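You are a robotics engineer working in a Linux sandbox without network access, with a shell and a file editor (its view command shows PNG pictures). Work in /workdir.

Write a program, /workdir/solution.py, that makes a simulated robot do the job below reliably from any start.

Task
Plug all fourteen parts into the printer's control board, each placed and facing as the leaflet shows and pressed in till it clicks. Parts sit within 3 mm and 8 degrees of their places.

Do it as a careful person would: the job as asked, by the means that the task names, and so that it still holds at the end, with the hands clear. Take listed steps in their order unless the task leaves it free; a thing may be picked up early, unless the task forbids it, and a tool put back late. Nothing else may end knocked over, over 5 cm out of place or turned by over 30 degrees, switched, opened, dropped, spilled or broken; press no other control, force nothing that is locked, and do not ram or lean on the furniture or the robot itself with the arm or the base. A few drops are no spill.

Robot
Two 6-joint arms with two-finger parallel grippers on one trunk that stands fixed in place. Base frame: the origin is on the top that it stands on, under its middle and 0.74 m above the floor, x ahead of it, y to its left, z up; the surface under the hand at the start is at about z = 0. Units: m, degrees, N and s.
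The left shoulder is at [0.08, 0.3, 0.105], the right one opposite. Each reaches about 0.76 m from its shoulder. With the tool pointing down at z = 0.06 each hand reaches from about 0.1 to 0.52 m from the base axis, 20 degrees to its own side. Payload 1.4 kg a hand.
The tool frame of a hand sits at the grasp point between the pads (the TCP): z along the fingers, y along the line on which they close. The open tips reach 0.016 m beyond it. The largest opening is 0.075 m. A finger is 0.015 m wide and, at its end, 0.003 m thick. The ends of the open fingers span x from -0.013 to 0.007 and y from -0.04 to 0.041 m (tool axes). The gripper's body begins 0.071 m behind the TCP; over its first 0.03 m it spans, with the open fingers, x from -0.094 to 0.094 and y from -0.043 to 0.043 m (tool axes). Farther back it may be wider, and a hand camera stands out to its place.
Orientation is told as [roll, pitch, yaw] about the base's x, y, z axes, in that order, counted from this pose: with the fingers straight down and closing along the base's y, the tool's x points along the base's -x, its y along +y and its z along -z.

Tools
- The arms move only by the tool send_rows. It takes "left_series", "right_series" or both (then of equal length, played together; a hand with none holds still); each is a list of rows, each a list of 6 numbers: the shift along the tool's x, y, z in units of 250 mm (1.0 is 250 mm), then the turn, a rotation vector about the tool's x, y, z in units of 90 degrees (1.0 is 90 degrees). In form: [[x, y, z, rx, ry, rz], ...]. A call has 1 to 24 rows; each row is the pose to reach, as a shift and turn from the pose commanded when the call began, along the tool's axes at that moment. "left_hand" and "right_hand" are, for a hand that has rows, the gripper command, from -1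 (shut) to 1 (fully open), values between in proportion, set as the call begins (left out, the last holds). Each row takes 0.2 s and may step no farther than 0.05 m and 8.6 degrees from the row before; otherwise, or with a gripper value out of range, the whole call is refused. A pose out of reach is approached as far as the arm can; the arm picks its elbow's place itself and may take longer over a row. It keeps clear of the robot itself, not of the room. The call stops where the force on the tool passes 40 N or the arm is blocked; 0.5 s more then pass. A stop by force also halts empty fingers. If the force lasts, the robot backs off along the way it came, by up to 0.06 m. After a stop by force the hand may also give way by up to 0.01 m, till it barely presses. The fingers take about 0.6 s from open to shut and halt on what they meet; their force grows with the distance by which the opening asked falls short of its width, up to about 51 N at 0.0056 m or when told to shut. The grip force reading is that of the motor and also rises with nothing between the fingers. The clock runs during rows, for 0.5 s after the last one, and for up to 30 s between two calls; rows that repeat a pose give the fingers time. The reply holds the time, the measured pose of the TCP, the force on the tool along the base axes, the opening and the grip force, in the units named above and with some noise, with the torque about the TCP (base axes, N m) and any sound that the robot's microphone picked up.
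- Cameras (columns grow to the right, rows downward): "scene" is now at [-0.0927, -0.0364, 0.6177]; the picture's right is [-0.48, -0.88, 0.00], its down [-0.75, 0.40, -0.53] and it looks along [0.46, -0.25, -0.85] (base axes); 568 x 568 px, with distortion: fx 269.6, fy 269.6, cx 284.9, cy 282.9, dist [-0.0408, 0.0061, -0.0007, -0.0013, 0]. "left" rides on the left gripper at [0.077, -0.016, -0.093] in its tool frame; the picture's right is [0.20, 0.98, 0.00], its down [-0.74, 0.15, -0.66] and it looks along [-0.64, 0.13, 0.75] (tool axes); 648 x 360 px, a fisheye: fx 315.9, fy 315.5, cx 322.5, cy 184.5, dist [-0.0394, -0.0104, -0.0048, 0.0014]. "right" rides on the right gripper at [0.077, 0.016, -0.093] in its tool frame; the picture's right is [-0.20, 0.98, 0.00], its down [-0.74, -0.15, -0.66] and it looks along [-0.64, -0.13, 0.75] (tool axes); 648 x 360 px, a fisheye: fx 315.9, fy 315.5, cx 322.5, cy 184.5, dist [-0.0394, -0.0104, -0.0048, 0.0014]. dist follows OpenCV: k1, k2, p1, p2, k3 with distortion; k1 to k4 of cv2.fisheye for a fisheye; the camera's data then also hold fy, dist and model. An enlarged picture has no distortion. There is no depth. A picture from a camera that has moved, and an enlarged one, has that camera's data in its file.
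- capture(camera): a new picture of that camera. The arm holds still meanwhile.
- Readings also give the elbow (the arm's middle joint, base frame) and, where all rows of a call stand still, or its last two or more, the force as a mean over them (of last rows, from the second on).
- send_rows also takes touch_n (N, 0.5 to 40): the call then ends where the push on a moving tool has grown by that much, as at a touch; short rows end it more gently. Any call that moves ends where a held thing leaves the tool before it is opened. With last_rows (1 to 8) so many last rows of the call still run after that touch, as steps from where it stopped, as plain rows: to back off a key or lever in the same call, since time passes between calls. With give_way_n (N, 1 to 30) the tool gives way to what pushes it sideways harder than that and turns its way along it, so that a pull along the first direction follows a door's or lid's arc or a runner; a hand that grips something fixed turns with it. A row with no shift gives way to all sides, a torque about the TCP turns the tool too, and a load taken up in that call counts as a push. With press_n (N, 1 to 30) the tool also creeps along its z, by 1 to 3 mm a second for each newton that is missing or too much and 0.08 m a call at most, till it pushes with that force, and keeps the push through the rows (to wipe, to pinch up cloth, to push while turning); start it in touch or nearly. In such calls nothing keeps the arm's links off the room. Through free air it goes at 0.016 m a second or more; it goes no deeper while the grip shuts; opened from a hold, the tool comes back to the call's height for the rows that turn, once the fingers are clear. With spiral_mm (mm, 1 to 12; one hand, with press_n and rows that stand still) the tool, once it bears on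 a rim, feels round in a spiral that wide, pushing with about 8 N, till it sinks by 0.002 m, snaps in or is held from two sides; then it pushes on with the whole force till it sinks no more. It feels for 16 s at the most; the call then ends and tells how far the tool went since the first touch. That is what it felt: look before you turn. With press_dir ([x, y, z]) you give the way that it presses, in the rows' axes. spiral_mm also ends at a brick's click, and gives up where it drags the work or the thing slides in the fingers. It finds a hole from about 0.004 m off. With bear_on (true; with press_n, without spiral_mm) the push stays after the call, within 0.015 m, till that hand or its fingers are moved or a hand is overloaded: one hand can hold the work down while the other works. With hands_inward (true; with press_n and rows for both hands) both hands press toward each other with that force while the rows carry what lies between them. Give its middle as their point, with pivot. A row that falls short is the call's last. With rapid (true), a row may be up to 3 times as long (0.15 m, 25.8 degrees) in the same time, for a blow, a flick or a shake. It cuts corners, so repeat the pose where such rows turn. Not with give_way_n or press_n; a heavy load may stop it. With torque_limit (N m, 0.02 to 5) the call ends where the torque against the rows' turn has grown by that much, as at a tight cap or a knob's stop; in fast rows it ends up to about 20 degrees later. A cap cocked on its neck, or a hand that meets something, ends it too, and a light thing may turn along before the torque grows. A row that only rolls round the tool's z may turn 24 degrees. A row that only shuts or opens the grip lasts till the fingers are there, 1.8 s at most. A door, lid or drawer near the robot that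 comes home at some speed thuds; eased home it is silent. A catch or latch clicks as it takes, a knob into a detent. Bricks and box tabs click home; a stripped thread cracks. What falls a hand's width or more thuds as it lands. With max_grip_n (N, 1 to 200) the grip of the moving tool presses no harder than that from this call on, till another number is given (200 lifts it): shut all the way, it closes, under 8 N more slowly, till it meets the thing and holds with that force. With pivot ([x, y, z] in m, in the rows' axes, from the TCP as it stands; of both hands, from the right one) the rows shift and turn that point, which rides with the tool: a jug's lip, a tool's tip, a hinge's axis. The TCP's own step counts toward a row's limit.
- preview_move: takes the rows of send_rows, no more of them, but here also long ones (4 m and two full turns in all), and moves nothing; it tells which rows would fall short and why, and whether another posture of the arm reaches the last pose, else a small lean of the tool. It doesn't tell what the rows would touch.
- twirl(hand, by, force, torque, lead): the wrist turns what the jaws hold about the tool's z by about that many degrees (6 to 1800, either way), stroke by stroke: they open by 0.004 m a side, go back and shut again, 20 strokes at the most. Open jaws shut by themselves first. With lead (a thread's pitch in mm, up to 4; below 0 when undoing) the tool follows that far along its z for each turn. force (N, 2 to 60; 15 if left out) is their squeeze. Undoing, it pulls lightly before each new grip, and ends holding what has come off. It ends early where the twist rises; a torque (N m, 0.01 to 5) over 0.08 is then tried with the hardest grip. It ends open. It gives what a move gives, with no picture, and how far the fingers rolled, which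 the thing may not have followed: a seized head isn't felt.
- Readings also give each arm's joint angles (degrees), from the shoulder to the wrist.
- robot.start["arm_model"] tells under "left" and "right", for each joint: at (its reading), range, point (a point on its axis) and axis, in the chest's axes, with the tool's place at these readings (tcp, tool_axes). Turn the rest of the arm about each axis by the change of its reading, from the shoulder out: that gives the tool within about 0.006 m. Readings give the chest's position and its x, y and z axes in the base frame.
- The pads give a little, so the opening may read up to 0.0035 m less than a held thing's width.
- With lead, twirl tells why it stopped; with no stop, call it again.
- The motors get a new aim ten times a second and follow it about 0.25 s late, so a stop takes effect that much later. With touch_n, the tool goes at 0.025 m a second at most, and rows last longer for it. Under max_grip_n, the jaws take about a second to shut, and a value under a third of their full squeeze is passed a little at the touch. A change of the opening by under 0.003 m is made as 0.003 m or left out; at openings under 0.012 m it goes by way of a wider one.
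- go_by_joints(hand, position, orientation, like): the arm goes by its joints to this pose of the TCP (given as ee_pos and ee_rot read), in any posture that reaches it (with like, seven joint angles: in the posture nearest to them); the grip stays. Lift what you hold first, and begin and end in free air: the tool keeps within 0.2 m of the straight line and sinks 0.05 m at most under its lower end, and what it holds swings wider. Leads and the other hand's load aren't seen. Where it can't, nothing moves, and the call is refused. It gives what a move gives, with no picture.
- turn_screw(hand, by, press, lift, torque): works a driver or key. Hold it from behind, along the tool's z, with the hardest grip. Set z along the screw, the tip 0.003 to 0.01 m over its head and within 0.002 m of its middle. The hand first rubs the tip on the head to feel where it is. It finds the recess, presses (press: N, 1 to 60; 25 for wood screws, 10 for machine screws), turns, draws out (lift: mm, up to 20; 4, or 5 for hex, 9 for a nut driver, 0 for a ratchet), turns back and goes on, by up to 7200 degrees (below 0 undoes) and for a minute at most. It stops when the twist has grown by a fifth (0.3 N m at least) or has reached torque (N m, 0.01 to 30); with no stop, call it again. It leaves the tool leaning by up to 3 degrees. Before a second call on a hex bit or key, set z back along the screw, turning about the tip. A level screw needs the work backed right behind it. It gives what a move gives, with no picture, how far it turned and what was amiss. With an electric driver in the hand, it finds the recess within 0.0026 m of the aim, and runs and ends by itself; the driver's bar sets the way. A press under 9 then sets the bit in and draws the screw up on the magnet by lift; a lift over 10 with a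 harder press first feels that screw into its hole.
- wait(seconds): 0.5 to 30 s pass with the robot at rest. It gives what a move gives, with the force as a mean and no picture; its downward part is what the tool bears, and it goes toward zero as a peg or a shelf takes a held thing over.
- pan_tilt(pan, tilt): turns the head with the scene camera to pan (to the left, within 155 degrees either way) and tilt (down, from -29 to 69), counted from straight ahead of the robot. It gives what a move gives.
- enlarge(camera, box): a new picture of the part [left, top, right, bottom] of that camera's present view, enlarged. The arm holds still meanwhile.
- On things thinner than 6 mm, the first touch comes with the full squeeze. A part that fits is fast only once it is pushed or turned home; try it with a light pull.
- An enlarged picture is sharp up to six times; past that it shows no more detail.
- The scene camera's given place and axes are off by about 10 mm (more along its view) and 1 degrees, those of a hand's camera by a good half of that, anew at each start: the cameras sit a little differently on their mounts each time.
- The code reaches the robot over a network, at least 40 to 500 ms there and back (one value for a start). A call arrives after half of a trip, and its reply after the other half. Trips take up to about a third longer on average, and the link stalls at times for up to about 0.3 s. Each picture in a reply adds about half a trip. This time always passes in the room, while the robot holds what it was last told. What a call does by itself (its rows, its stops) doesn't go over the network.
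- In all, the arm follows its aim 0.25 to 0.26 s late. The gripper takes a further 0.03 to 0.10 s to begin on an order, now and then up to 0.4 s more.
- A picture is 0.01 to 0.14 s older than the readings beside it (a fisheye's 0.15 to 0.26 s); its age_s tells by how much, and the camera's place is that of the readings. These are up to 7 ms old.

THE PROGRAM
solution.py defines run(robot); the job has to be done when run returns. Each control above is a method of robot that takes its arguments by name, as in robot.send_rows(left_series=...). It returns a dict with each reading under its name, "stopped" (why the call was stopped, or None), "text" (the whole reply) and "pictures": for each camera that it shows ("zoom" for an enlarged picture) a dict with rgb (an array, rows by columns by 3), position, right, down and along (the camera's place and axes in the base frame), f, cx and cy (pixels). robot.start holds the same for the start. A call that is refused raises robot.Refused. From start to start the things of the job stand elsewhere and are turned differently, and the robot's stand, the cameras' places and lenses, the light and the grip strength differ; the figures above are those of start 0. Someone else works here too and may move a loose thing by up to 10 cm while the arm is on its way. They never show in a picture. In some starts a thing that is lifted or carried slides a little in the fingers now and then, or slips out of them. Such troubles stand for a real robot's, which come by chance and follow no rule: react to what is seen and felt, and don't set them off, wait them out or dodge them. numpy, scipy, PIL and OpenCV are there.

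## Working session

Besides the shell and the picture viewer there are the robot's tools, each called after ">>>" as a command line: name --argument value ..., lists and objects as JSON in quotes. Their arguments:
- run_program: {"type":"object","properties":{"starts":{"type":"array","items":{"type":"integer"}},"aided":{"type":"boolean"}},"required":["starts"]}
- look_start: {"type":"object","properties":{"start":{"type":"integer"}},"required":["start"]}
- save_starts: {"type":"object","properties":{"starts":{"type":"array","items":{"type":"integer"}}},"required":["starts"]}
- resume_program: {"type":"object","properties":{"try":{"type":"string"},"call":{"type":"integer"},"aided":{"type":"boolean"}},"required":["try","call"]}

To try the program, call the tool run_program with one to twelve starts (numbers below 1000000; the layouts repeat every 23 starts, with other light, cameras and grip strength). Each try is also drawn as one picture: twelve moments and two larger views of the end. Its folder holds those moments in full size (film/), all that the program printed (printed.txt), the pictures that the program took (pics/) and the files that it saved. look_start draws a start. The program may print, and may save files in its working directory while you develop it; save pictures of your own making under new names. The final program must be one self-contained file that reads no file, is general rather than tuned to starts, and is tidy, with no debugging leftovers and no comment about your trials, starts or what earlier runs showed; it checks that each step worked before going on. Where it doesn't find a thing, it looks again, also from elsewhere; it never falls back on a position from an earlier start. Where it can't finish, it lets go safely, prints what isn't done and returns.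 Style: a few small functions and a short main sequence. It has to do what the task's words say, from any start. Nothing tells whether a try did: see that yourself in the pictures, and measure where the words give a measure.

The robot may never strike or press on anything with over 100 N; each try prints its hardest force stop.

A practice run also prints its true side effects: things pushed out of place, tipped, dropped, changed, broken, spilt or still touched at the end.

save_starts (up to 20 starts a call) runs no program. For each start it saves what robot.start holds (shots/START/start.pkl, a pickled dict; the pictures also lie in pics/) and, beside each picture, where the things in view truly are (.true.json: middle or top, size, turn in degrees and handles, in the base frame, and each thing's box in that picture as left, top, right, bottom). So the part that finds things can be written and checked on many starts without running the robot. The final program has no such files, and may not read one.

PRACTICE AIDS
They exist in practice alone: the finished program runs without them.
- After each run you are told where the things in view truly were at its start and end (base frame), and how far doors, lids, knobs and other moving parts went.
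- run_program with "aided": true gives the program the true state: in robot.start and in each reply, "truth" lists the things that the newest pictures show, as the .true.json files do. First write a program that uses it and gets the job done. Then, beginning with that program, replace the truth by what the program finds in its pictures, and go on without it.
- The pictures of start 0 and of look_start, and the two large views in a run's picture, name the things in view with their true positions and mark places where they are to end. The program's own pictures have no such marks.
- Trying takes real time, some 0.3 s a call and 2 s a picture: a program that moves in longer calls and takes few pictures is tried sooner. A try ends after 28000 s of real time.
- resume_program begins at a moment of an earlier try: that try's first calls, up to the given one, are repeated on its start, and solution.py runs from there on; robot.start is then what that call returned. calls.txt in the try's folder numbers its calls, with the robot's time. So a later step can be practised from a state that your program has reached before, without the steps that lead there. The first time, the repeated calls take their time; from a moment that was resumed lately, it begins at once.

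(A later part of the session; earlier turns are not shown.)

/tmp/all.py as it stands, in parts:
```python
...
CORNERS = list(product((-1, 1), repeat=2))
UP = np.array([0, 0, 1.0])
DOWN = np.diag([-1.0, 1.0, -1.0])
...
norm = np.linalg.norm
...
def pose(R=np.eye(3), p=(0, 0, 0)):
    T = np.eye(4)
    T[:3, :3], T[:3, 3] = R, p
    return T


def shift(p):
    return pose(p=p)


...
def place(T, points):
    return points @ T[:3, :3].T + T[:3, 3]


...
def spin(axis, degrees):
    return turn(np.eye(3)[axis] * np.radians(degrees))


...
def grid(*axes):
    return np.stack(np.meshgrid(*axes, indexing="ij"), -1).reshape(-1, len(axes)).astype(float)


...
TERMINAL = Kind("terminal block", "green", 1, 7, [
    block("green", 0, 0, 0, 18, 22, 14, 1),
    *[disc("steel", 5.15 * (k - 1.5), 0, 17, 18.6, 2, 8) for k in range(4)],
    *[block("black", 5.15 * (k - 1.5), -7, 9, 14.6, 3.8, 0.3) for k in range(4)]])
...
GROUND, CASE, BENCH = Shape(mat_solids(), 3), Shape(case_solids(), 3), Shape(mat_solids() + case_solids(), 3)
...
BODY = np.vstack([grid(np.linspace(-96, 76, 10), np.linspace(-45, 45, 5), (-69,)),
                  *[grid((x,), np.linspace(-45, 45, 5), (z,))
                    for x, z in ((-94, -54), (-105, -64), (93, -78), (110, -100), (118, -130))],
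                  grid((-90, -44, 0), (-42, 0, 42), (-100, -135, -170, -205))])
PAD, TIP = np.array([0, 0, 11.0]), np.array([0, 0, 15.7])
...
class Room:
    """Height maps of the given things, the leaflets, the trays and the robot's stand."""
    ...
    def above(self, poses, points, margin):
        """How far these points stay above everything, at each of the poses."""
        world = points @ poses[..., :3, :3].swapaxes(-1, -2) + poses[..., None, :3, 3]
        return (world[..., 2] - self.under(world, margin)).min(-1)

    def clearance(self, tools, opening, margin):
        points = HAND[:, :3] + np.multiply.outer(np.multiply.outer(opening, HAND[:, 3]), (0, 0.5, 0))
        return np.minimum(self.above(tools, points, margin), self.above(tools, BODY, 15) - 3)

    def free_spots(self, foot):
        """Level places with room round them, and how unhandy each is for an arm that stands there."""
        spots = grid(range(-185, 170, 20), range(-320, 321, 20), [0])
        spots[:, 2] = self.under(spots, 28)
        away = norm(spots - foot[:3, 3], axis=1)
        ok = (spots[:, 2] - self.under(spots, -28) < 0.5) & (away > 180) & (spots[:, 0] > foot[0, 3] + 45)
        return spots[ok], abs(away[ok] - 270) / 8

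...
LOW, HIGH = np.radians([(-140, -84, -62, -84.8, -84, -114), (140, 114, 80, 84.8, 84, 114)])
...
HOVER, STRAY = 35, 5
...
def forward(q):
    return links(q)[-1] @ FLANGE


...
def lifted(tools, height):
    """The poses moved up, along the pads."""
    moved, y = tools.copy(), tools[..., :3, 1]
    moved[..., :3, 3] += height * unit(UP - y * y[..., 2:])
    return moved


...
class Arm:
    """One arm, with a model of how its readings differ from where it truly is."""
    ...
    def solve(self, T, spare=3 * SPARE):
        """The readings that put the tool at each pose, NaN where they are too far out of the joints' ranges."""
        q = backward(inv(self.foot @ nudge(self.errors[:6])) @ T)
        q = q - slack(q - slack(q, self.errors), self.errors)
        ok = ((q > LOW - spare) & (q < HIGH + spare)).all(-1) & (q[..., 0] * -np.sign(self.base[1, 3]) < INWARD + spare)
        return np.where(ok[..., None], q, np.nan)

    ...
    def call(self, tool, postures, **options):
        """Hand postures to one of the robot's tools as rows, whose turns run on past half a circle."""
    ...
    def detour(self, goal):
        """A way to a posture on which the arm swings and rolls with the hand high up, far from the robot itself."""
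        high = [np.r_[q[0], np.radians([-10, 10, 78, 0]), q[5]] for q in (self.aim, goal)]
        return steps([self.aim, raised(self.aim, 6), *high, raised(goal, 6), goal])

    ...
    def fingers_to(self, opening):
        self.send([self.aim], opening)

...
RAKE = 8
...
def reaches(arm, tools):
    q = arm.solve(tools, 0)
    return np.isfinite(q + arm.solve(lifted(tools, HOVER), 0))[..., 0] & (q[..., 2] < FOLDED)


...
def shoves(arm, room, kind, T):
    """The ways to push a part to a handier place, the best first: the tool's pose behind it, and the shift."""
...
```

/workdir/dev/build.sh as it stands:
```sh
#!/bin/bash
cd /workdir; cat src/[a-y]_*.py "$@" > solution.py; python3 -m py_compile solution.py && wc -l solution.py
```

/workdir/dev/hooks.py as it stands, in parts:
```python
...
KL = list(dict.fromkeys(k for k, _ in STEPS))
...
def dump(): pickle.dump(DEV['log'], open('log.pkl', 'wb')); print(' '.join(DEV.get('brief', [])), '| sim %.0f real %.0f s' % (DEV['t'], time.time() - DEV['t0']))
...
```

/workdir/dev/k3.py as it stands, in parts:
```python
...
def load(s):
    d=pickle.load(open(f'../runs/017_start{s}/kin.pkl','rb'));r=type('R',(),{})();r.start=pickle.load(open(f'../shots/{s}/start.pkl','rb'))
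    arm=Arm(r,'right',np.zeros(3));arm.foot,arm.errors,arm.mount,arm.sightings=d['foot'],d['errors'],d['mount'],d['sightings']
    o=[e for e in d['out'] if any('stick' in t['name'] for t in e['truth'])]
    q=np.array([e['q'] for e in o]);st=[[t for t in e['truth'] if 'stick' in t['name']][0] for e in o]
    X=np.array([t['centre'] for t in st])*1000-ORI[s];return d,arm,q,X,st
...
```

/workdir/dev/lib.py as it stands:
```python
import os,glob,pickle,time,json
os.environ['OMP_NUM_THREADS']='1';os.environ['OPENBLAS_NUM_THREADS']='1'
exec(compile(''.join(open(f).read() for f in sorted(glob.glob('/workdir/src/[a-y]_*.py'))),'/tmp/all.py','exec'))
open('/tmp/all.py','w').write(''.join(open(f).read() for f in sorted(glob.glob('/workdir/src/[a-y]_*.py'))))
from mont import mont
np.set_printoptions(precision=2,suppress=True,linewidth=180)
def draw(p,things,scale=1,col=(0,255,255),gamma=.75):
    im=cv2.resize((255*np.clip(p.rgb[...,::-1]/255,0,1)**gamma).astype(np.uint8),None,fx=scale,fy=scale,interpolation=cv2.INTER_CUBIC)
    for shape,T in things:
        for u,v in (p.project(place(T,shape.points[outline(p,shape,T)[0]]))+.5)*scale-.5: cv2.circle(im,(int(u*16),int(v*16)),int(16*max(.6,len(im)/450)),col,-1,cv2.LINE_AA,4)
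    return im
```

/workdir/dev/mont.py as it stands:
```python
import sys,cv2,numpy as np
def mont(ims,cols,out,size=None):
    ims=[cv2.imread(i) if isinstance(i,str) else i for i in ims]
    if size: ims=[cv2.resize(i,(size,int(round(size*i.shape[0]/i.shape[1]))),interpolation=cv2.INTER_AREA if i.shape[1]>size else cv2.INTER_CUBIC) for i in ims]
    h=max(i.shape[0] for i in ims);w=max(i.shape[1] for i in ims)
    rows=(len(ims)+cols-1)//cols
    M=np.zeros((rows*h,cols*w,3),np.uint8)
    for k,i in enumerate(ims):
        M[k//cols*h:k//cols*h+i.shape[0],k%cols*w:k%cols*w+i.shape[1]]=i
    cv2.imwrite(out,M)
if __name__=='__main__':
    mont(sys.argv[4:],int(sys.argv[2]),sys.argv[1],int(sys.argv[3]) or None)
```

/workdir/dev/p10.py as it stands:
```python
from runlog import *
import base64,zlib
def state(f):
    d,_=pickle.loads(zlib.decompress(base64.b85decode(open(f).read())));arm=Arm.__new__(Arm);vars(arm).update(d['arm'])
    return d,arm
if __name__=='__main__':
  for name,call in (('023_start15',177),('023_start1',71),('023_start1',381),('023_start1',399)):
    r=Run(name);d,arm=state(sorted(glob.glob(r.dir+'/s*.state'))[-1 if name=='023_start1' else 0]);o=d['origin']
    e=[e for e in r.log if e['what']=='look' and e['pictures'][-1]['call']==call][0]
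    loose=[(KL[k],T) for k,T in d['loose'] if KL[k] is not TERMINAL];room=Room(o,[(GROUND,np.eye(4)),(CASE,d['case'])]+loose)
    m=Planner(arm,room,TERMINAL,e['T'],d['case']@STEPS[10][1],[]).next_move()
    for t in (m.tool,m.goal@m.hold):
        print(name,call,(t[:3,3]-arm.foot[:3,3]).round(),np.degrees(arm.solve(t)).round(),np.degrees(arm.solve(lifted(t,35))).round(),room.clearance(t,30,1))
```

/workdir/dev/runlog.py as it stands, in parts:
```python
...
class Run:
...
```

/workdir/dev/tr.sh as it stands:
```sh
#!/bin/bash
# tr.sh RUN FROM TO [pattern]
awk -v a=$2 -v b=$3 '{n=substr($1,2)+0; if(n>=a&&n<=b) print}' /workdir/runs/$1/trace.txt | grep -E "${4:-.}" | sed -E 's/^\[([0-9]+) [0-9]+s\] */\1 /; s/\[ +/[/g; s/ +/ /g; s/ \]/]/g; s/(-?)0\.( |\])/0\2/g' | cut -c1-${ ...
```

```bash
cd /workdir; python3 - <<'E'
import re,glob,json
import numpy as np
rows=[]
for f in sorted(glob.glob('shots/*/pics/*scene.true.json')):
    n=int(f.split('/')[1]); d=json.load(open(f))
    for t in d:
        if not isinstance(t,dict) or 'centre' not in t: continue
        c=np.array(t['centre'][:2])*1000; r=np.linalg.norm(c-[60,-300])
        if r<135 and 'case' not in t['name']: rows.append((round(r),n,n%23,t['name'],c.tolist(),t['yaw'],t.get('tilt')))
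print(len(glob.glob('shots/*')))
for r in sorted(rows): print(r)
E
cat dev/p11.py; grep -h "not free" runs/039_start70/trace.txt | tail -5 | cut -c1-250; sed -n 1146,1150p runs/039_start70/calls.txt | cut -c1-300
```

```text
32
# replay logged looks through the planner, simulating the chain of moves with a mock oracle
from p10 import *
def rw(q): return np.degrees(q[2])
def chain(arm,room,kind,T,seat):
    out=[];tried=[]
    for n in range(6):
        m=Planner(arm,room,kind,T,seat,tried).next_move()
        if m is None: return out+['NONE']
        tried.append(m.tool)
        out.append(('P' if m.plugs else 'U' if m.goal[2,2]>.9 else 'L')+'%d/%d'%(rw(arm.solve(m.tool)),rw(arm.solve(m.goal@m.hold)))+str(place(m.goal,kind.centre)[:2].round().astype(int).tolist()).replace(' ','')*(not m.plugs))
        if m.plugs: return out
        c=place(m.goal,kind.centre);T=nudge(np.r_[0,0,0,np.cross(m.goal[:3,:3]@np.rint(m.goal[2,:3]),UP)],c)@m.goal
        for _ in range(2): T=nudge(np.r_[0,0,0,np.cross(T[:3,:3]@np.rint(T[2,:3]),UP)],c)@T
        if not m.goes_in: T=shift(-UP*room.above(T,kind.points,-1))@T
    return out
if __name__=='__main__':
  import sys
  for name in sys.argv[1:]:
    r=Run(name);fs=sorted(glob.glob(r.dir+'/s*.state'),key=lambda f:int(f.split('/s')[-1][:-6]))
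    for n,f in enumerate(fs[:14]):
        call=int(f.split('/s')[-1][:-6]);d,arm=state(f);o=d['origin'];kind,seat=STEPS[n]
        if kind in (FAN,CARD,STICK): continue
        arm.can_visit=lambda tool,*a: rw(arm.solve(tool))<63 and norm((tool[:3,3]+o)[:2])>170
        e=[e for e in r.log if e['what']=='look' and e['pictures'][-1]['call']>call][0]
        loose=[(KL[k],T) for k,T in d['loose'] if KL[k] is not kind or norm(T[:3,3]-e['T'][:3,3])>25]
        room=Room(o,[(GROUND,np.eye(4)),(CASE,d['case'])]+loose+[(KL[k],d['case']@T) for k,T in d['seated']])
        print(name,kind.name[:8],*chain(arm,room,kind,e['T'],d['case']@seat),flush=True)
[1448 2216s]    not free [-115.    0.    8.   80.    0.   -0.] [ 63.  25.  23.  75.  24. -47.] : row 20, 21, 22, 23, 24 (row 20: arm meet robot's body; short by 0.018 m and 0.0 degrees; another posture of arm reaches last pos
[1599 2268s]    not free [-115.    0.    8.   80.    0.   -0.] [ 63.  25.  23.  75.  24. -47.] : row 20, 21, 22, 23, 24 (row 20: arm meet robot's body; short by 0.018 m and 0.0 degrees; another posture of arm reaches last pos
[1750 2320s]    not free [-115.    0.    8.   80.    0.   -0.] [ 63.  25.  23.  75.  24. -47.] : row 20, 21, 22, 23, 24 (row 20: arm meet robot's body; short by 0.018 m and 0.0 degrees; another posture of arm reaches last pos
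[1901 2373s]    not free [-115.    0.    8.   80.    0.   -0.] [ 63.  25.  23.  75.  24. -47.] : row 20, 21, 22 (row 20: arm meet robot's body; short by 0.016 m and 0.0 degrees; another posture of arm reaches last pose)
[2052 2424s]    not free [-115.    0.    8.   80.    0.   -0.] [ 63.  25.  23.  75.  24. -47.] : row 20, 21, 22 (row 20: arm meet robot's body; short by 0.016 m and 0.0 degrees; another posture of arm reaches last pose)
1146 2111.2 s preview_move
1147 2111.4 s preview_move
1148 2111.7 s preview_move
1149 2111.9 s preview_move
1150 2112.2 s preview_move
```

```bash
cd /workdir; python3 - <<'E'
import re,glob,json
import numpy as np
case={}
for f in sorted(glob.glob('shots/*/pics/*scene.true.json')):
    n=int(f.split('/')[1]); d=json.load(open(f))
    if isinstance(d,dict): print(n,'dict',list(d)[:5]); continue
    for t in d:
        if 'card' in t['name']: case.setdefault(tuple(t['centre'][:2]),set()).add(n%23)
print(case)
E
du -sh shots runs; df -h /workdir | tail -1
```

```text
0 dict ['time_s', 'things']
1 dict ['time_s', 'things']
10 dict ['time_s', 'things']
1019 dict ['time_s', 'things']
11 dict ['time_s', 'things']
111 dict ['time_s', 'things']
12 dict ['time_s', 'things']
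13 dict ['time_s', 'things']
14 dict ['time_s', 'things']
15 dict ['time_s', 'things']
16 dict ['time_s', 'things']
17 dict ['time_s', 'things']
18 dict ['time_s', 'things']
19 dict ['time_s', 'things']
2 dict ['time_s', 'things']
2005 dict ['time_s', 'things']
23 dict ['time_s', 'things']
24 dict ['time_s', 'things']
26 dict ['time_s', 'things']
29 dict ['time_s', 'things']
3 dict ['time_s', 'things']
36 dict ['time_s', 'things']
38 dict ['time_s', 'things']
4 dict ['time_s', 'things']
42 dict ['time_s', 'things']
5 dict ['time_s', 'things']
6 dict ['time_s', 'things']
65 dict ['time_s', 'things']
7 dict ['time_s', 'things']
8 dict ['time_s', 'things']
88 dict ['time_s', 'things']
9 dict ['time_s', 'things']
{}
107M	shots
7.7G	runs
/dev/vda        252G  9.4G   72G  12% /
```

```bash
cd /workdir; cat > dev/y1.py <<'E'
import re,glob,json
import numpy as np
case={};rows=[];terms=[]
for f in sorted(glob.glob('/workdir/shots/*/pics/*scene.true.json')):
    n=int(f.split('/')[3]); d=json.load(open(f))
    if isinstance(d,dict): d=d['things']
    c0=[t for t in d if 'card' in t['name'] or 'stick' in t['name']]
    if not c0: continue
    t=c0[0]; o=np.array(t['centre'][:2])*1000-((10,-170) if 'card' in t['name'] else (-45,-170))
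    case.setdefault(tuple(o.round(-0).astype(int).tolist()),set()).add(n%23)
    for t in d:
        c=np.array(t['centre'][:2])*1000; r=np.linalg.norm(c-[60,-300])
        if 'terminal' in t['name']: terms.append(c-o)
        if r<125 and 'case' not in t['name']: rows.append((round(r),n,n%23,t['name'],c.round().tolist(),t['yaw'],t.get('tilt')))
print(case,len(terms)); terms=np.array(terms); print(np.percentile(terms,[0,5,25,50,75,95,100],axis=0).round().T)
for r in sorted(rows): print(r)
E
python3 dev/y1.py
```

```text
{(258, -350): {0, 1, 5, 6, 7, 8, 9, 12, 13, 14, 15, 18, 19}, (308, -200): {16, 10}, (308, -300): {17, 2, 11, 4}, (258, -150): {3}} 62
[[-169. -146. -124. -114.  -92.  -35.  -26.]
 [-131.  -37.  153.  207.  258.  280.  284.]]
(74, 1, 1, 'terminal block', [112.0, -248.0], 86.0, 90)
(74, 24, 1, 'terminal block', [112.0, -248.0], 86.0, 90)
(86, 15, 15, 'terminal block', [113.0, -232.0], -128.0, 90)
(86, 38, 15, 'terminal block', [113.0, -232.0], -128.0, 90)
(96, 3, 3, 'terminal block', [144.0, -253.0], 18.0, 90)
(96, 26, 3, 'terminal block', [144.0, -253.0], 18.0, 90)
```

```bash
cd /workdir; for r in $(ls -d runs/03[0-9]_start* | grep -E '_start(1|24|47|70|15|38|61|3|26|49)$'); do echo $r; W=150 dev/tr.sh $(basename $r) 0 9999 'shove' | head -8; done; cat dev/p10.py
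```

```text
runs/030_start1
67 shove terminal block [-146.3 104.7 11.5] by [0 140 0] q [25. 2. 51. 73. 17. -72.]
76 shoved, miss [2.3 2.8 -0.1]
runs/030_start15
69 shove terminal block [-145.4 119.5 14.3] by [-23.3 86.9 0] q [17. -12. 55. 68. -2. 61.]
77 shoved, miss [1.6 1.6 0.6]
441 shove terminal block [-171.7 171.6 7.1] by [43.3 25. 0] q [75. -8. 49. 67. -5. 77.]
448 shoved, miss [0.9 1.5 0.9]
runs/030_start3
172 shove terminal block [-114.1 -102.1 8.2] by [0 140 0] q [25. -13. 54. 68. 9. -66.]
181 shoved, miss [0.3 1.2 -0.3]
runs/031_start1
runs/032_start1
859 shove terminal block [-146.3 104.7 11.5] by [0 50 0] q [25. 2. 51. 73. 17. -72.]
867 shoved, miss [2.2 1.4 0]
888 shove terminal block [-146.3 154.7 11.5] by [23.3 86.9 0] q [48. 7. 45. 72. 21. -65.]
897 shoved, miss [1. 1.6 0.9]
runs/032_start15
1104 shove terminal block [-145.5 119.7 14.5] by [25. 43.3 0] q [14. 1. 54. 75. -2. 90]
1112 shoved, miss [2.1 1.1 -1.2]
runs/032_start3
1284 shove terminal block [-114. -102.1 8.1] by [0 140 0] q [25. -13. 54. 68. 9. -66.]
1293 shoved, miss [0.8 0.4 1.9]
runs/036_start1
runs/037_start61
runs/038_start47
872 shove terminal block [-147.1 105.1 11.6] by [0 50 0] q [32. 6. 50 72. 14. -61.]
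880 shoved, miss [1.6 2. -1.1]
923 shove terminal block [-147.1 155.1 11.6] by [35.4 -35.4 0] q [70 -5. 46. 65. -6. 69.]
930 shoved, miss [0.5 -0.3 1.]
940 shove terminal block [-111.8 119.7 11.6] by [0 90 0] q [33. -13. 53. 65. 11. -61.]
949 shoved, miss [2.2 1.1 1.2]
1083 shove terminal block [-143.1 121.8 11.3] by [0 140 0] q [36. 8. 47. 72. 16. -58.]
1092 shoved, miss [2.1 1.2 0.5]
runs/038_start49
1021 shove terminal block [-115.2 -101.1 10.9] by [0 -140 0] q [39. -9. 50 65. 13. -52.]
1030 shoved, miss [-7. 4.5 0]
1055 shove terminal block [-119.6 -228.9 7.1] by [0 -90 0] q [-26. -11. 52. 68. 6. -71.]
1063 shoved, miss [3.2 2.1 -0.1]
1135 shove terminal block [-153.5 -45.1 7.5] by [-36.2 135.2 0] q [46. 9. 43. 74. 20 -65.]
1144 shoved, miss [1.4 4.6 -1.5]
runs/038_start61
runs/039_start61
1049 shove terminal block [-145.6 119.7 14.4] by [0 50 0] q [29. 4. 49. 73. 17. -66.]
1057 shoved, miss [2.8 3.4 -1.7]
1280 shove terminal block [-139. 153.9 7.1] by [23.3 86.9 0] q [31. -16. 56. 69. 0 92.]
1288 shoved, miss [-0.1 1.1 2.4]
runs/039_start70
from runlog import *
import base64,zlib
def state(f):
    d,_=pickle.loads(zlib.decompress(base64.b85decode(open(f).read())));arm=Arm.__new__(Arm);vars(arm).update(d['arm'])
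    return d,arm
if __name__=='__main__':
  for name,call in (('023_start15',177),('023_start1',71),('023_start1',381),('023_start1',399)):
    r=Run(name);d,arm=state(sorted(glob.glob(r.dir+'/s*.state'))[-1 if name=='023_start1' else 0]);o=d['origin']
    e=[e for e in r.log if e['what']=='look' and e['pictures'][-1]['call']==call][0]
    loose=[(KL[k],T) for k,T in d['loose'] if KL[k] is not TERMINAL];room=Room(o,[(GROUND,np.eye(4)),(CASE,d['case'])]+loose)
    m=Planner(arm,room,TERMINAL,e['T'],d['case']@STEPS[10][1],[]).next_move()
    for t in (m.tool,m.goal@m.hold):
        print(name,call,(t[:3,3]-arm.foot[:3,3]).round(),np.degrees(arm.solve(t)).round(),np.degrees(arm.solve(lifted(t,35))).round(),room.clearance(t,30,1))awk: fatal: cannot open file `/workdir/runs/031_start1/trace.txt' for reading: No such file or directory
awk: fatal: cannot open file `/workdir/runs/036_start1/trace.txt' for reading: No such file or directory
```

```bash
cd /workdir; cat > dev/y2.py <<'E'

def run(robot):
    import pickle
    origin = np.array([258., -350, 0]); arm = Arm(robot, 'right', origin)
    room = Room(origin, [(GROUND, np.eye(4)), (CASE, np.eye(4))])
    L = np.array([pose(spin(2, yaw) @ spin(1, lean) @ spin(0, roll) @ DOWN) for yaw, lean, roll in grid(range(0, 360, 15), range(-60, 61, 15), range(-60, 61, 15))])
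    rng = np.random.default_rng(int(robot.start['right_ee_pos'][2] * 1e4)); out = []
    arm.fingers_to(8)
    for tip in [(112, -248, 14), (112, -264, 4), (112, -270, 4), (112, -276, 4), (100, -260, 4)]:
        tools = shift(np.array(tip) - origin) @ L @ shift(-TIP)
        tools[:, 2, 3] += abs(tools[:, 2, :2]) @ (5.6, 6.8)
        q = arm.solve(tools, 0); ok = np.isfinite(q[:, 0]) & (tools[:, 2, 2] < -0.45) & np.isfinite(arm.solve(lifted(tools, HOVER), 0)[:, 0])
        k = np.nonzero(ok)[0]; k = k[room.above(tools[k], BODY, 1) > -200]
        k = rng.permutation(k)[:150]; free = 0
        for j in k:
            way = arm.detour(arm.solve(lifted(tools[j], HOVER)))
            postures = np.clip([*way[np.linspace(0, len(way) - 1, 19).astype(int)], q[j]], LOW, HIGH)
            text = arm.call(robot.preview_move, postures)['text']
            out.append((tip, tools[j], q[j], text)); free += 'would meet' not in text
        print(tip, ok.sum(), len(k), 'free', free)
    pickle.dump(out, open('out.pkl', 'wb'))
E
dev/build.sh dev/y2.py
```

```text
1699 solution.py
```

>>> run_program --starts '[70,47]'

```text
start 70: the program ran to its end; ended at 175 s after 751 calls; force stops 0; side effects: none; picture: runs/040_start70/film.png
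truly, at the start (base frame, m): stepper driver middle [0.288, -0.04, 0.016], turned 102.0 degrees; stepper driver middle [0.3, -0.095, 0.018], turned -168.0 degrees; stepper driver middle [0.237, -0.153, 0.016], turned 165.0 degrees; stepper driver middle [0.241, -0.482, 0.016], turned 24.0 degrees; stepper driver middle [0.271, -0.156, 0.02], turned 99.0 degrees; red blade fuse middle [0.43, -0.168, 0.011], turned -112.0 degrees; blue blade fuse middle [0.374, -0.085, 0.011], turned -145.0 degrees; yellow blade fuse middle [0.404, -0.324, 0.011], turned 43.0 degrees; terminal block middle [0.112, -0.248, 0.007], turned 86.0 degrees; terminal block middle [0.211, -0.074, 0.015], turned -122.0 degrees; heater relay middle [0.279, -0.559, 0.016], turned -125.0 degrees; wireless card middle [0.268, -0.52, 0.027], turned -90.0 degrees; firmware stick middle [0.213, -0.52, 0.031], turned -90.0 degrees; board fan middle [0.268, -0.605, 0.02], turned -90.0 degrees; drop off tray middle [0.458, 0.27, 0.03], turned -90.0 degrees; electronics board middle [0.298, -0.35, 0.01], turned -90.0 degrees
truly, at the end (base frame, m): stepper driver middle [0.288, -0.04, 0.016], turned 102.0 degrees; stepper driver middle [0.3, -0.095, 0.018], turned -168.0 degrees; stepper driver middle [0.237, -0.153, 0.016], turned 165.0 degrees; stepper driver middle [0.241, -0.482, 0.016], turned 24.0 degrees; stepper driver middle [0.271, -0.156, 0.02], turned 99.0 degrees; red blade fuse middle [0.43, -0.168, 0.011], turned -112.0 degrees; blue blade fuse middle [0.374, -0.085, 0.011], turned -145.0 degrees; yellow blade fuse middle [0.404, -0.324, 0.011], turned 43.0 degrees; terminal block middle [0.112, -0.248, 0.007], turned 86.0 degrees; terminal block middle [0.211, -0.074, 0.015],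 turned -122.0 degrees; heater relay middle [0.279, -0.559, 0.016], turned -125.0 degrees; wireless card middle [0.268, -0.52, 0.027], turned -90.0 degrees; firmware stick middle [0.213, -0.52, 0.031], turned -90.0 degrees; board fan middle [0.268, -0.605, 0.02], turned -90.0 degrees; drop off tray middle [0.458, 0.27, 0.03], turned -90.0 degrees; electronics board middle [0.298, -0.35, 0.01], turned -90.0 degrees
(112, -248, 14) 458 150 free 25
(112, -264, 4) 588 150 free 35
(112, -270, 4) 600 150 free 31
(112, -276, 4) 600 150 free 33
(100, -260, 4) 560 150 free 14

start 47: the program ran to its end; ended at 95 s after 751 calls; force stops 0; side effects: none; picture: runs/040_start47/film.png
truly, at the start (base frame, m): stepper driver middle [0.288, -0.04, 0.016], turned 102.0 degrees; stepper driver middle [0.3, -0.095, 0.018], turned -168.0 degrees; stepper driver middle [0.237, -0.153, 0.016], turned 165.0 degrees; stepper driver middle [0.241, -0.482, 0.016], turned 24.0 degrees; stepper driver middle [0.271, -0.156, 0.02], turned 99.0 degrees; red blade fuse middle [0.43, -0.168, 0.011], turned -112.0 degrees; blue blade fuse middle [0.374, -0.085, 0.011], turned -145.0 degrees; yellow blade fuse middle [0.404, -0.324, 0.011], turned 43.0 degrees; terminal block middle [0.112, -0.248, 0.007], turned 86.0 degrees; terminal block middle [0.211, -0.074, 0.015], turned -122.0 degrees; heater relay middle [0.279, -0.559, 0.016], turned -125.0 degrees; wireless card middle [0.268, -0.52, 0.027], turned -90.0 degrees; firmware stick middle [0.213, -0.52, 0.031], turned -90.0 degrees; board fan middle [0.268, -0.605, 0.02], turned -90.0 degrees; drop off tray middle [0.458, 0.27, 0.03], turned -90.0 degrees; electronics board middle [0.298, -0.35, 0.01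], turned -90.0 degrees
truly, at the end (base frame, m): stepper driver middle [0.288, -0.04, 0.016], turned 102.0 degrees; stepper driver middle [0.3, -0.095, 0.018], turned -168.0 degrees; stepper driver middle [0.237, -0.153, 0.016], turned 165.0 degrees; stepper driver middle [0.241, -0.482, 0.016], turned 24.0 degrees; stepper driver middle [0.271, -0.156, 0.02], turned 99.0 degrees; red blade fuse middle [0.43, -0.168, 0.011], turned -112.0 degrees; blue blade fuse middle [0.374, -0.085, 0.011], turned -145.0 degrees; yellow blade fuse middle [0.404, -0.324, 0.011], turned 43.0 degrees; terminal block middle [0.112, -0.248, 0.007], turned 86.0 degrees; terminal block middle [0.211, -0.074, 0.015], turned -122.0 degrees; heater relay middle [0.279, -0.559, 0.016], turned -125.0 degrees; wireless card middle [0.268, -0.52, 0.027], turned -90.0 degrees; firmware stick middle [0.213, -0.52, 0.031], turned -90.0 degrees; board fan middle [0.268, -0.605, 0.02], turned -90.0 degrees; drop off tray middle [0.458, 0.27, 0.03], turned -90.0 degrees; electronics board middle [0.298, -0.35, 0.01], turned -90.0 degrees
(112, -248, 14) 458 150 free 24
(112, -264, 4) 588 150 free 37
(112, -270, 4) 600 150 free 32
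(112, -276, 4) 600 150 free 31
(100, -260, 4) 560 150 free 14
```

```bash
cd /workdir; dev/build.sh; cat > dev/y3.py <<'E'
from lib import *
import pickle
np.set_printoptions(precision=2,suppress=True,linewidth=200)
out=pickle.load(open('/workdir/runs/040_start70/out.pkl','rb'))
for tip in [(112,-270,4),(112,-276,4)]:
    print(tip)
    rows=[]
    for t,T,q,text in out:
        if t!=tip: continue
        m=re.search(r"(\d+) \(row (\d+): the arm would meet[^;]*; short by ([\d.]+)",text)
        free='would meet' not in text
        rows.append((0 if free else float(m[3])*1000,int(m[2]) if m else 0,np.degrees(q).round(),T[:3,2].round(2),T[:3,0].round(2),round(np.degrees(np.arccos(-T[2,2]))), 'short' in text))
    rows.sort(key=lambda r:r[0])
    for r in rows[:36 if tip[1]==-270 else 0]: print(*r)
E
cd dev; python3 y3.py
```

```text
1678 solution.py
(112, -270, 4)
0 0 [-19.   8.  53.  70.   4.  46.] [-0.6   0.29 -0.75] [-0.22  0.84  0.5 ] 41 False
0 0 [-27.  30.  47.  73.   7.  39.] [-0.71  0.5  -0.5 ] [0.   0.71 0.71] 60 False
0 0 [-4. 36. 40. 75.  8. 13.] [-0.85  0.19 -0.48] [-0.43  0.25  0.87] 61 False
0 0 [41. 36. 38. 76. -3. -2.] [-0.61 -0.61 -0.5 ] [-0.35 -0.35  0.87] 60 False
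0 0 [ -9.   2.  53.  76.  25. -85.] [-0.52  0.51 -0.68] [-0.48 -0.84 -0.26] 47 False
0 0 [-4. 35. 41. 74.  9.  5.] [-0.84  0.22 -0.5 ] [-0.48  0.13  0.87] 60 False
0 0 [-8. 11. 50. 71.  2. 43.] [-0.65  0.12 -0.75] [-0.43  0.75  0.5 ] 41 False
0 0 [-16.   5.  53.  76.  -0.  90.] [-0.68  0.18 -0.71] [0.26 0.97 0.  ] 45 False
0 0 [-8.  2. 54. 67.  5. 31.] [-0.52  0.16 -0.84] [-0.61  0.61  0.5 ] 33 False
0 0 [-3. 14. 48. 75. -2. 67.] [-0.73 -0.01 -0.68] [-0.25  0.93  0.26] 47 False
0 0 [ 7. 36. 39. 75.  6.  4.] [-0.87  0.   -0.5 ] [-0.5   0.    0.87] 60 False
0 0 [-13.  18.  49.  69.   8.  22.] [-0.67  0.3  -0.68] [-0.5   0.5   0.71] 47 False
0 0 [ 7. 37. 38. 76.  8. -4.] [-0.87  0.03 -0.48] [-0.48 -0.13  0.87] 61 False
0 0 [ 32.   1.  51.  70. -10.  46.] [-0.35 -0.42 -0.84] [-0.93  0.25  0.26] 33 False
0 0 [ 30.  16.  45.  75. -12.  58.] [-0.51 -0.52 -0.68] [-0.84  0.48  0.26] 47 False
0 0 [ -9.  27.  44.  77.  24. -59.] [-0.7   0.52 -0.48] [-0.68 -0.68  0.26] 61 False
0 0 [ 18.  34.  38.  77.  11. -29.] [-0.86 -0.08 -0.5 ] [-0.35 -0.61  0.71] 60 False
0 0 [-27.  20.  50.  75.  28. -72.] [-0.43  0.75 -0.5 ] [-0.87 -0.5   0.  ] 60 False
0 0 [ 47.  24.  43.  76.   5. -47.] [-0.59 -0.52 -0.61] [ 0.22 -0.84  0.5 ] 52 False
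0 0 [-25.  22.  49.  70.   8.  33.] [-0.64  0.46 -0.61] [-0.18  0.68  0.71] 52 False
0 0 [-2. 20. 46. 70.  5. 20.] [-0.72  0.12 -0.68] [-0.61  0.35  0.71] 47 False
0 0 [ 30.  16.  45.  75.  12. -58.] [-0.71 -0.18 -0.68] [-0.   -0.97  0.26] 47 False
0 0 [ 38.   9.  48.  75. -16.  74.] [-0.35 -0.61 -0.71] [-0.87  0.5   0.  ] 45 False
0 0 [-3. 33. 41. 76.  2. 36.] [-0.86  0.08 -0.5 ] [-0.35  0.61  0.71] 60 False
0 0 [ 27.  -8.  55.  71.  13. -66.] [-0.5   0.   -0.87] [-0. -1.  0.] 30 False
0 0 [31. 22. 43. 72. -3. 12.] [-0.59 -0.43 -0.68] [-0.68 -0.18  0.71] 47 False
0 0 [-2. 25. 44. 73.  3. 29.] [-0.79  0.08 -0.61] [-0.5   0.5   0.71] 52 False
0 0 [-4.  7. 51. 77. -3. 87.] [-0.71  0.   -0.71] [0. 1. 0.] 45 False
0 0 [42. 22. 44. 71. -6.  9.] [-0.46 -0.57 -0.68] [-0.61 -0.35  0.71] 47 False
0 0 [41. 37. 37. 77. -5.  6.] [-0.6  -0.64 -0.48] [-0.43 -0.25  0.87] 61 False
0 0 [  3.  22.  44.  74.  17. -37.] [-0.75  0.25 -0.61] [-0.61 -0.61  0.5 ] 52 False
3.0 19 [ 42.   0.  52.  69. -13.  41.] [-0.22 -0.5  -0.84] [-0.97  0.    0.26] 33 True
3.0 19 [-20.  -1.  56.  67.   7.  34.] [-0.47  0.29 -0.84] [-0.43  0.75  0.5 ] 33 True
3.0 17 [-39. -30.  66.  67.  16.   6.] [ 0.01  0.36 -0.93] [-0.68  0.68  0.26] 21 True
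3.0 20 [19. 20. 44. 71.  3.  3.] [-0.68 -0.18 -0.71] [-0.68 -0.18  0.71] 45 True
3.0 20 [ 23.  -8.  54.  72. -11.  71.] [-0.35 -0.35 -0.87] [-0.71  0.71  0.  ] 30 True
(112, -276, 4)
```

```bash
cd /workdir/dev; cat > y3.py <<'E'
from lib import *
import pickle
np.set_printoptions(precision=2,suppress=True,linewidth=200)
out=pickle.load(open('/workdir/runs/040_start70/out.pkl','rb'))
print(set(re.sub(r'[\d.,]+ ?','',t[3])[:150] for t in out))
rows=[]
for t,T,q,text in out:
    if t[1]!=-270: continue
    m=re.search(r"(\d+) \(row (\d+): the arm would meet[^;]*; short by ([\d.]+)",text)
    if m: rows.append((float(m[3])*1000,int(m[2]),int(m[1]),np.degrees(q).round(),T[:3,2].round(2),round(np.degrees(np.arccos(-T[2,2])))))
rows.sort(key=lambda r:r[2][()] if 0 else r[3][3])
for r in rows[::3]: print(*r)
E
python3 y3.py
```

```text
{"right hand would fall short: row (row : the arm would meet the robot's body; short by m and degrees; no clear posture reaches the last pose from here)", "right hand would fall short: row (row : the arm would meet the robot's body; short by m and degrees; another posture of the arm reaches the last pose)", 'every row is in reach', "right hand would fall short: row (row : the arm would meet the robot's body; short by m and degrees; no clear posture reaches the last pose from here;"}
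48.0 17 20 [-107.   27.   64.   60.   10.   14.] [ 0.41  0.77 -0.48] 61
49.0 17 20 [-109.   10.   68.   63.   16.  -14.] [ 0.5   0.61 -0.61] 52
28.0 18 20 [ 48. -18.  59.  64.  -3. -12.] [-0.13 -0.22 -0.97] 15
50.0 19 20 [ 57. -20.  60.  64.  -5. -17.] [-0.07 -0.25 -0.97] 15
10.0 18 20 [-68.   6.  63.  64.  15.  16.] [ 0.    0.71 -0.71] 45
28.0 18 20 [-17.  -1.  56.  65.  14.  -1.] [-0.4   0.37 -0.84] 33
5.0 18 20 [-54. -12.  65.  65.  18.   5.] [-0.02  0.55 -0.84] 33
23.0 18 20 [-57.  25.  55.  66.  24. -20.] [-0.08  0.86 -0.5 ] 60
21.0 20 20 [ 9.  2. 52. 66.  5.  8.] [-0.5   0.   -0.87] 30
14.0 17 20 [-75.  -6.  67.  66.  22. -14.] [ 0.22  0.62 -0.75] 41
28.0 18 20 [ 88. -25.  64.  66. -16.  -2.] [ 0.26 -0.25 -0.93] 21
8.0 19 20 [ 31. -11.  56.  66.   6. -28.] [-0.35 -0.09 -0.93] 21
49.0 19 20 [ 55. -43.  65.  67.  -0. -35.] [ 0.  0. -1.] 0
3.0 19 20 [-20.  -1.  56.  67.   7.  34.] [-0.47  0.29 -0.84] 33
8.0 19 20 [-38.  14.  55.  67.  12.  26.] [-0.43  0.59 -0.68] 47
14.0 17 20 [-93.  -9.  69.  67.  20. -17.] [ 0.37  0.55 -0.75] 41
34.0 17 20 [-18. -43.  67.  68.  15.  -3.] [ 0.07  0.25 -0.97] 15
27.0 18 20 [ 85.   8.  54.  69. -25.  43.] [ 0.37 -0.63 -0.68] 47
25.0 19 20 [-62.  13.  60.  69.   7.  57.] [-0.25  0.75 -0.61] 52
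47.0 19 20 [ 61. -45.  66.  69.  -0. -44.] [ 0.  0. -1.] 0
8.0 17 20 [ 31. -62.  68.  70.  -4.  16.] [ 0.25  0.07 -0.97] 15
14.0 17 20 [-104.    9.   67.   70.   26.  -73.] [ 0.61  0.61 -0.5 ] 60
5.0 20 20 [ 42.  -9.  55.  70. -16.  61.] [-0.13 -0.48 -0.87] 30
29.0 19 20 [ 85.  22.  49.  70.  -8. -33.] [ 0.08 -0.79 -0.61] 52
26.0 20 20 [ 59.  -1.  53.  71.   3. -58.] [-0.32 -0.44 -0.84] 33
12.0 18 20 [ 81.   2.  55.  71. -26.  60.] [ 0.35 -0.61 -0.71] 45
6.0 18 20 [ 28. -61.  68.  71.   8. -31.] [ 0.13  0.22 -0.97] 15
55.0 19 20 [-84.  -2.  67.  72.   4.  73.] [-0.01  0.73 -0.68] 47
13.0 19 20 [ 60. -30.  62.  72.   4. -75.] [-0.18 -0.18 -0.97] 15
27.0 19 20 [ 76.  34.  43.  72. -12.  -7.] [-0.   -0.87 -0.5 ] 60
5.0 19 20 [ 29.  22.  43.  72.   3. -12.] [-0.67 -0.3  -0.68] 47
20.0 19 20 [ 82.  20.  49.  73.  -4. -54.] [-0.05 -0.79 -0.61] 52
24.0 19 20 [ 45. -34.  62.  73. -18.  78.] [ 0.09 -0.35 -0.93] 21
34.0 20 20 [-48.  23.  54.  74.   5.  76.] [-0.52  0.7  -0.48] 61
47.0 19 20 [ 71. -52.  67.  74.  -0. -64.] [ 0.  0. -1.] 0
12.0 19 20 [ 64.  36.  40.  74. -11.   2.] [-0.19 -0.85 -0.48] 61
20.0 18 20 [ 81.  26.  47.  75. -26.  57.] [ 0.32 -0.81 -0.48] 61
12.0 19 20 [ 32. -31.  61.  75. -14.  96.] [-0.1  -0.35 -0.93] 21
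39.0 18 20 [-139.    4.   70.   75.   17.  -97.] [ 0.81  0.32 -0.48] 61
36.0 19 20 [-38. -22.  64.  77.   4.  96.] [-0.35  0.35 -0.87] 30
```

```bash
cd /workdir/dev; cat > y4.py <<'E'
from p10 import *
np.set_printoptions(precision=2,suppress=True,linewidth=200)
for name,st,c in (('039_start70','s1136',1143),('038_start47',None,0)):
    r=Run(name)
    fs=sorted(glob.glob(r.dir+'/s*.state'),key=lambda f:int(f.split('/s')[-1][:-6]))
    d,arm=state(r.dir+'/'+st+'.state' if st else fs[10]);o=d['origin']
    T=min((T for k,T in d['loose'] if KL[k] is TERMINAL),key=lambda T:norm(T[:3,3]-arm.foot[:3,3]))
    loose=[(KL[k],T) for k,T in d['loose'] if KL[k] is not TERMINAL];room=Room(o,[(GROUND,np.eye(4)),(CASE,d['case'])]+loose+[(KL[k],d['case']@T) for k,T in d['seated']])
    print(name,o,place(T,TERMINAL.centre)+o,T[:3,:3].round(1).tolist())
    S=shoves(arm,room,TERMINAL,T);print(len(S))
    print(Counter(tuple(w[:3,3].round().astype(int)[:2].tolist()) for t,w in S))
    for t,w in S[::max(1,len(S)//14)]:
        q=arm.solve(t);print(w[:2,3].round(),np.degrees(q).round(),(place(t,TIP)+o).round(),place(arm.base@forward(q),TIP).round(),t[:3,2],np.degrees(arm.solve(w@t)).round())
E
python3 y4.py
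```

```text
039_start70 [ 245.95 -351.84    0.  ] [  97.64 -246.75   12.95] [[-0.3, -0.4, 0.9], [0.9, -0.5, 0.1], [0.4, 0.8, 0.4]]
141
Counter({(-50, 0): 16, (-43, 25): 14, (-48, 13): 14, (35, -35): 13, (-35, 35): 13, (-25, 43): 9, (25, -43): 9, (-87, 23): 7, (-64, 64): 6, (-78, 45): 6, (-23, 87): 5, (-13, 48): 5, (13, -48): 5, (-90, 0): 5, (-45, 78): 4, (0, 90): 2, (0, 50): 2, (-135, 36): 2, (0, 140): 1, (-36, 135): 1, (-99, 99): 1, (-121, 70): 1})
[  0. 140.] [ 43.   6.  51.  73.  11. -64.] [  98. -271.   10.] [ 101. -265.    7.] [-0.59 -0.29 -0.75] [ 63.  25.  23.  75.  24. -47.]
[-23.  87.] [ 63.   5.  51.  73.   5. -71.] [ 104. -270.   10.] [ 105. -264.    7.] [-0.36 -0.55 -0.75] [ 77.  18.  34.  76.  14. -60.]
[ 35. -35.] [61.  6. 47. 75. -8. 78.] [  80. -229.    9.] [  81. -223.    8.] [-0.17 -0.62 -0.77] [ 47.   4.  49.  72. -17.  66.]
[-25.  43.] [ 76.  -1.  55.  75.   2. -91.] [ 110. -268.    9.] [ 110. -261.    6.] [-0.17 -0.62 -0.77] [ 86.   7.  46.  75.   8. -83.]
[-45.  78.] [ 51.   7.  49.  73.   7. -69.] [ 110. -268.   10.] [ 113. -262.    7.] [-0.49 -0.44 -0.75] [ 72.  15.  38.  73.  20. -52.]
[ 25. -43.] [59.  5. 46. 77. -8. 94.] [  85. -225.   10.] [  87. -218.    9.] [-0.21 -0.62 -0.75] [ 44.   1.  51.  75. -17.  83.]
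[-35.  35.] [ 72.   5.  51.  73.   1. -76.] [ 115. -264.   10.] [ 116. -258.    7.] [-0.21 -0.62 -0.75] [ 84.  10.  45.  74.   9. -67.]
[-43.  25.] [ 64.   4.  50.  75.   3. -88.] [ 119. -259.    9.] [ 120. -252.    6.] [-0.32 -0.56 -0.77] [ 79.   5.  48.  74.  13. -77.]
[-43.  25.] [ 44.   3.  48.  75. -17.  83.] [ 119. -259.   10.] [ 122. -253.    8.] [-0.21 -0.62 -0.75] [60.  3. 49. 77. -7. 95.]
[-48.  13.] [ 55.   7.  47.  75.   7. -84.] [ 121. -253.    9.] [ 124. -246.    6.] [-0.45 -0.45 -0.77] [ 69.   3.  49.  73.  16. -72.]
[-48.  13.] [ 45.   5.  47.  75. -16.  83.] [ 121. -253.   10.] [ 125. -247.    8.] [-0.21 -0.62 -0.75] [59.  1. 50. 77. -7. 95.]
[-99.  99.] [ 47.   4.  49.  72. -17.  66.] [ 115. -264.    9.] [ 118. -259.    7.] [-0.17 -0.62 -0.77] [83. 14. 37. 77.  6. 94.]
[-78.  45.] [ 56.   3.  49.  71. -20.  62.] [ 119. -259.    9.] [ 121. -253.    7.] [ 0.   -0.64 -0.77] [82.  8. 45. 75. -4. 83.]
[-87.  23.] [ 63.   1.  50.  72. -23.  73.] [ 121. -253.   10.] [ 123. -246.    8.] [ 0.13 -0.64 -0.75] [91.  3. 48. 77. -6. 96.]
[-135.   36.] [ 42.  11.  44.  73. -13.  57.] [ 121. -253.   10.] [ 125. -248.    7.] [-0.29 -0.59 -0.75] [83.  4. 51. 72. 14. 88.]
038_start47 [ 246.95 -349.83    0.  ] [  99.83 -244.74   11.6 ] [[0.1, -0.2, -1.0], [-0.9, -0.4, 0.0], [-0.4, 0.9, -0.2]]
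183
Counter({(-48, 13): 15, (-50, 0): 15, (35, -35): 14, (-35, 35): 14, (-43, 25): 14, (-25, 43): 10, (25, -43): 10, (-23, 87): 8, (-13, 48): 8, (13, -48): 8, (-87, 23): 8, (0, 90): 7, (0, 50): 7, (-64, 64): 6, (-78, 45): 6, (0, 140): 5, (-45, 78): 5, (-90, 0): 5, (23, -87): 4, (23, 87): 3, (13, 48): 3, (-36, 135): 3, (-121, 70): 2, (-135, 36): 2, (-70, 121): 1})
[  0. 140.] [ 26.   1.  52.  73.  17. -72.] [ 100. -268.    8.] [ 108. -264.    6.] [-0.64  0.   -0.77] [ 54.  16.  32.  67.  32. -46.]
[ 0. 90.] [ 43.   6.  50.  72.  11. -65.] [ 100. -268.    9.] [ 106. -262.    6.] [-0.59 -0.29 -0.75] [ 58.  18.  33.  73.  21. -53.]
[ 0. 50.] [ 43.   6.  50.  72.  11. -65.] [ 100. -268.    9.] [ 106. -262.    6.] [-0.59 -0.29 -0.75] [ 52.  13.  41.  73.  17. -57.]
[-13.  48.] [ 35.   3.  50.  74.  13. -77.] [ 106. -269.    8.] [ 113. -263.    5.] [-0.62 -0.17 -0.77] [ 48.   6.  46.  71.  21. -66.]
[ 35. -35.] [ 74.  11.  44.  73.  12. -64.] [  82. -227.    9.] [  84. -219.    6.] [-0.36 -0.55 -0.75] [ 61.   7.  48.  74.   3. -74.]
[-25.  43.] [  56.    1.   51.   77.    6. -102.] [ 113. -267.    9.] [ 116. -259.    7.] [-0.44 -0.49 -0.75] [ 69.   6.  45.  76.  14. -92.]
[ 25. -43.] [ 54.  10.  44.  72.  19. -56.] [  87. -223.    9.] [  92. -216.    6.] [-0.59 -0.29 -0.75] [ 41.   8.  47.  73.  10. -66.]
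[-35.  35.] [ 51.   9.  47.  74.   7. -70.] [ 118. -263.    9.] [ 123. -256.    6.] [-0.49 -0.44 -0.75] [ 64.  10.  44.  73.  15. -60.]
[ 13. -48.] [ 62.  12.  42.  73.  14. -61.] [  93. -221.    9.] [  97. -213.    6.] [-0.49 -0.44 -0.75] [ 52.   6.  49.  73.   8. -69.]
[-43.  25.] [ 44.   4.  47.  75. -17.  82.] [ 121. -257.    9.] [ 125. -252.    9.] [-0.21 -0.62 -0.75] [59.  3. 48. 77. -7. 94.]
[-48.  13.] [ 39.   8.  45.  74. -13.  71.] [ 122. -251.    8.] [ 127. -246.    7.] [-0.32 -0.56 -0.77] [52.  3. 50. 75. -5. 81.]
[ 23. -87.] [ 53.  11.  43.  72.  18. -56.] [  93. -221.    9.] [  98. -214.    6.] [-0.59 -0.29 -0.75] [ 30.   4.  52.  73.   3. -75.]
[-50.   0.] [ 72.   9.  46.  74.   1. -77.] [ 122. -245.    9.] [ 124. -237.    6.] [-0.21 -0.62 -0.75] [ 86.   7.  49.  73.  10. -66.]
[-87.  23.] [ 48.   7.  45.  73. -16.  66.] [ 122. -251.    8.] [ 126. -246.    7.] [-0.17 -0.62 -0.77] [74.  3. 50. 75.  0. 87.]
[-135.   36.] [ 42.  11.  43.  73. -13.  56.] [ 122. -251.    9.] [ 127. -246.    8.] [-0.29 -0.59 -0.75] [82.  5. 51. 72. 13. 87.]
```

```bash
cd /workdir/dev; cat > y5.py <<'E'
from p10 import *
import time
def shoves2(arm, room, kind, T):
    points, centre, ways = place(T, kind.points), place(T, kind.centre), []
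    spots, costs = room.free_spots(arm.foot)
    G=grid(range(0, 360, 15), range(-40, 41, 10), range(-60, 61, 10))
    rakes = np.array([pose(spin(2, yaw) @ spin(1, lean) @ spin(0, roll) @ DOWN) for yaw, lean, roll in G]) @ shift(-TIP)
    rakes[:, 2, 3] += abs(rakes[:, 2, :2]) @ (5.6, 2.8 + RAKE / 2) + np.ptp(points[:, 2]) / 6
    for yaw, length, aside in product(range(0, 360, 15), (50, 90), (-5,0,5)):
        ahead = spin(2, yaw)[:, 0]
        path = np.array([shift(far * ahead) for far in np.linspace(0, length, 12)])
        gaps = room.above(path, points, 0)
        if gaps.min() > gaps[0] - 1 and norm((place(path[-1],centre)-arm.foot[:3,3])[:2])>95:
            behind = (points - centre) @ np.transpose([ahead, UP])
            k=np.nonzero(abs(rakes[:, :3, 0] @ ahead) > 0.7)[0]
            tools = shift(centre + aside*spin(2,yaw)[:,1] + (behind.min(0) - (11, 0)) @ [ahead, UP]) @ rakes[k]
            ok=reaches(arm, tools) & reaches(arm, path[-1] @ tools);k,tools=k[ok],tools[ok]
            ok=room.clearance(path[:, None] @ tools, RAKE, 1).min(0) > 0
            for j,tool in zip(k[ok],tools[ok]):
                astray=[shift((5*a,5*b,0))@tool for a,b in CORNERS]
                ways.append((yaw,length,aside,*G[j],arm.solve(np.array([lifted(tool,HOVER),tool,path[-1]@tool,*astray]))))
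    return ways
r=Run('039_start70');d,arm=state(r.dir+'/s1136.state');o=d['origin']
T=min((T for k,T in d['loose'] if KL[k] is TERMINAL),key=lambda T:norm(T[:3,3]-arm.foot[:3,3]))
loose=[(KL[k],T) for k,T in d['loose'] if KL[k] is not TERMINAL];room=Room(o,[(GROUND,np.eye(4)),(CASE,d['case'])]+loose+[(KL[k],d['case']@T) for k,T in d['seated']])
t=time.time();W=shoves2(arm,room,TERMINAL,T);print(len(W),time.time()-t,Counter((w[0],w[2]) for w in W))
W=[w for w in W if np.isfinite(w[-1]).all()]
rng=np.random.default_rng(0);W=[W[i] for i in rng.permutation(len(W))[:900]]
pickle.dump(W,open('/tmp/W.pkl','wb'))
open('y2.py','w').write('''
QS = np.array(%s)
def run(robot):
    import pickle
    arm = Arm(robot, 'right', np.array([258., -350, 0])); arm.fingers_to(8); out = []
    for qs in QS:
        way = arm.detour(qs[0])
        postures = np.clip([*way[np.linspace(0, len(way) - 1, 17).astype(int)], *qs[[1, 3, 4, 5, 6, 1, 2]]], LOW, HIGH)
        out.append(arm.call(robot.preview_move, postures)['text'])
    pickle.dump(out, open('out.pkl', 'wb'))
'''%np.array([w[-1] for w in W]).round(4).tolist())
E
python3 y5.py; cd ..; dev/build.sh dev/y2.py; grep -h origin runs/039_start*/trace.txt | sed -E 's/.*origin (\[[^]]*\]).*/\1/' | tr '\n' ' '
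```

```text
240 1.6620891094207764 Counter({(120, -5): 43, (105, -5): 42, (120, 0): 33, (135, -5): 16, (150, -5): 16, (120, 5): 15, (135, 0): 12, (150, 0): 12, (135, 5): 11, (150, 5): 11, (105, 0): 10, (105, 5): 7, (90, -5): 6, (90, 0): 4, (75, -5): 2})
1688 solution.py
[ 249.7 -347.4   -0. ] [ 246.  -351.8    0. ] [ 312.1 -295.8   -0. ] [ 298.1 -301.1    0. ] [ 269.8 -346.3    0. ] [ 258.4 -350.5    0. ] [ 256.9 -349.1    0. ] [ 310.2 -197.7    0. ] [ 298.7 -302.     0. ] [ 257.5 -348.6    0. ] [ 314.4 -200.8    0. ] [ 306.2 -293.3    0. ] 
```

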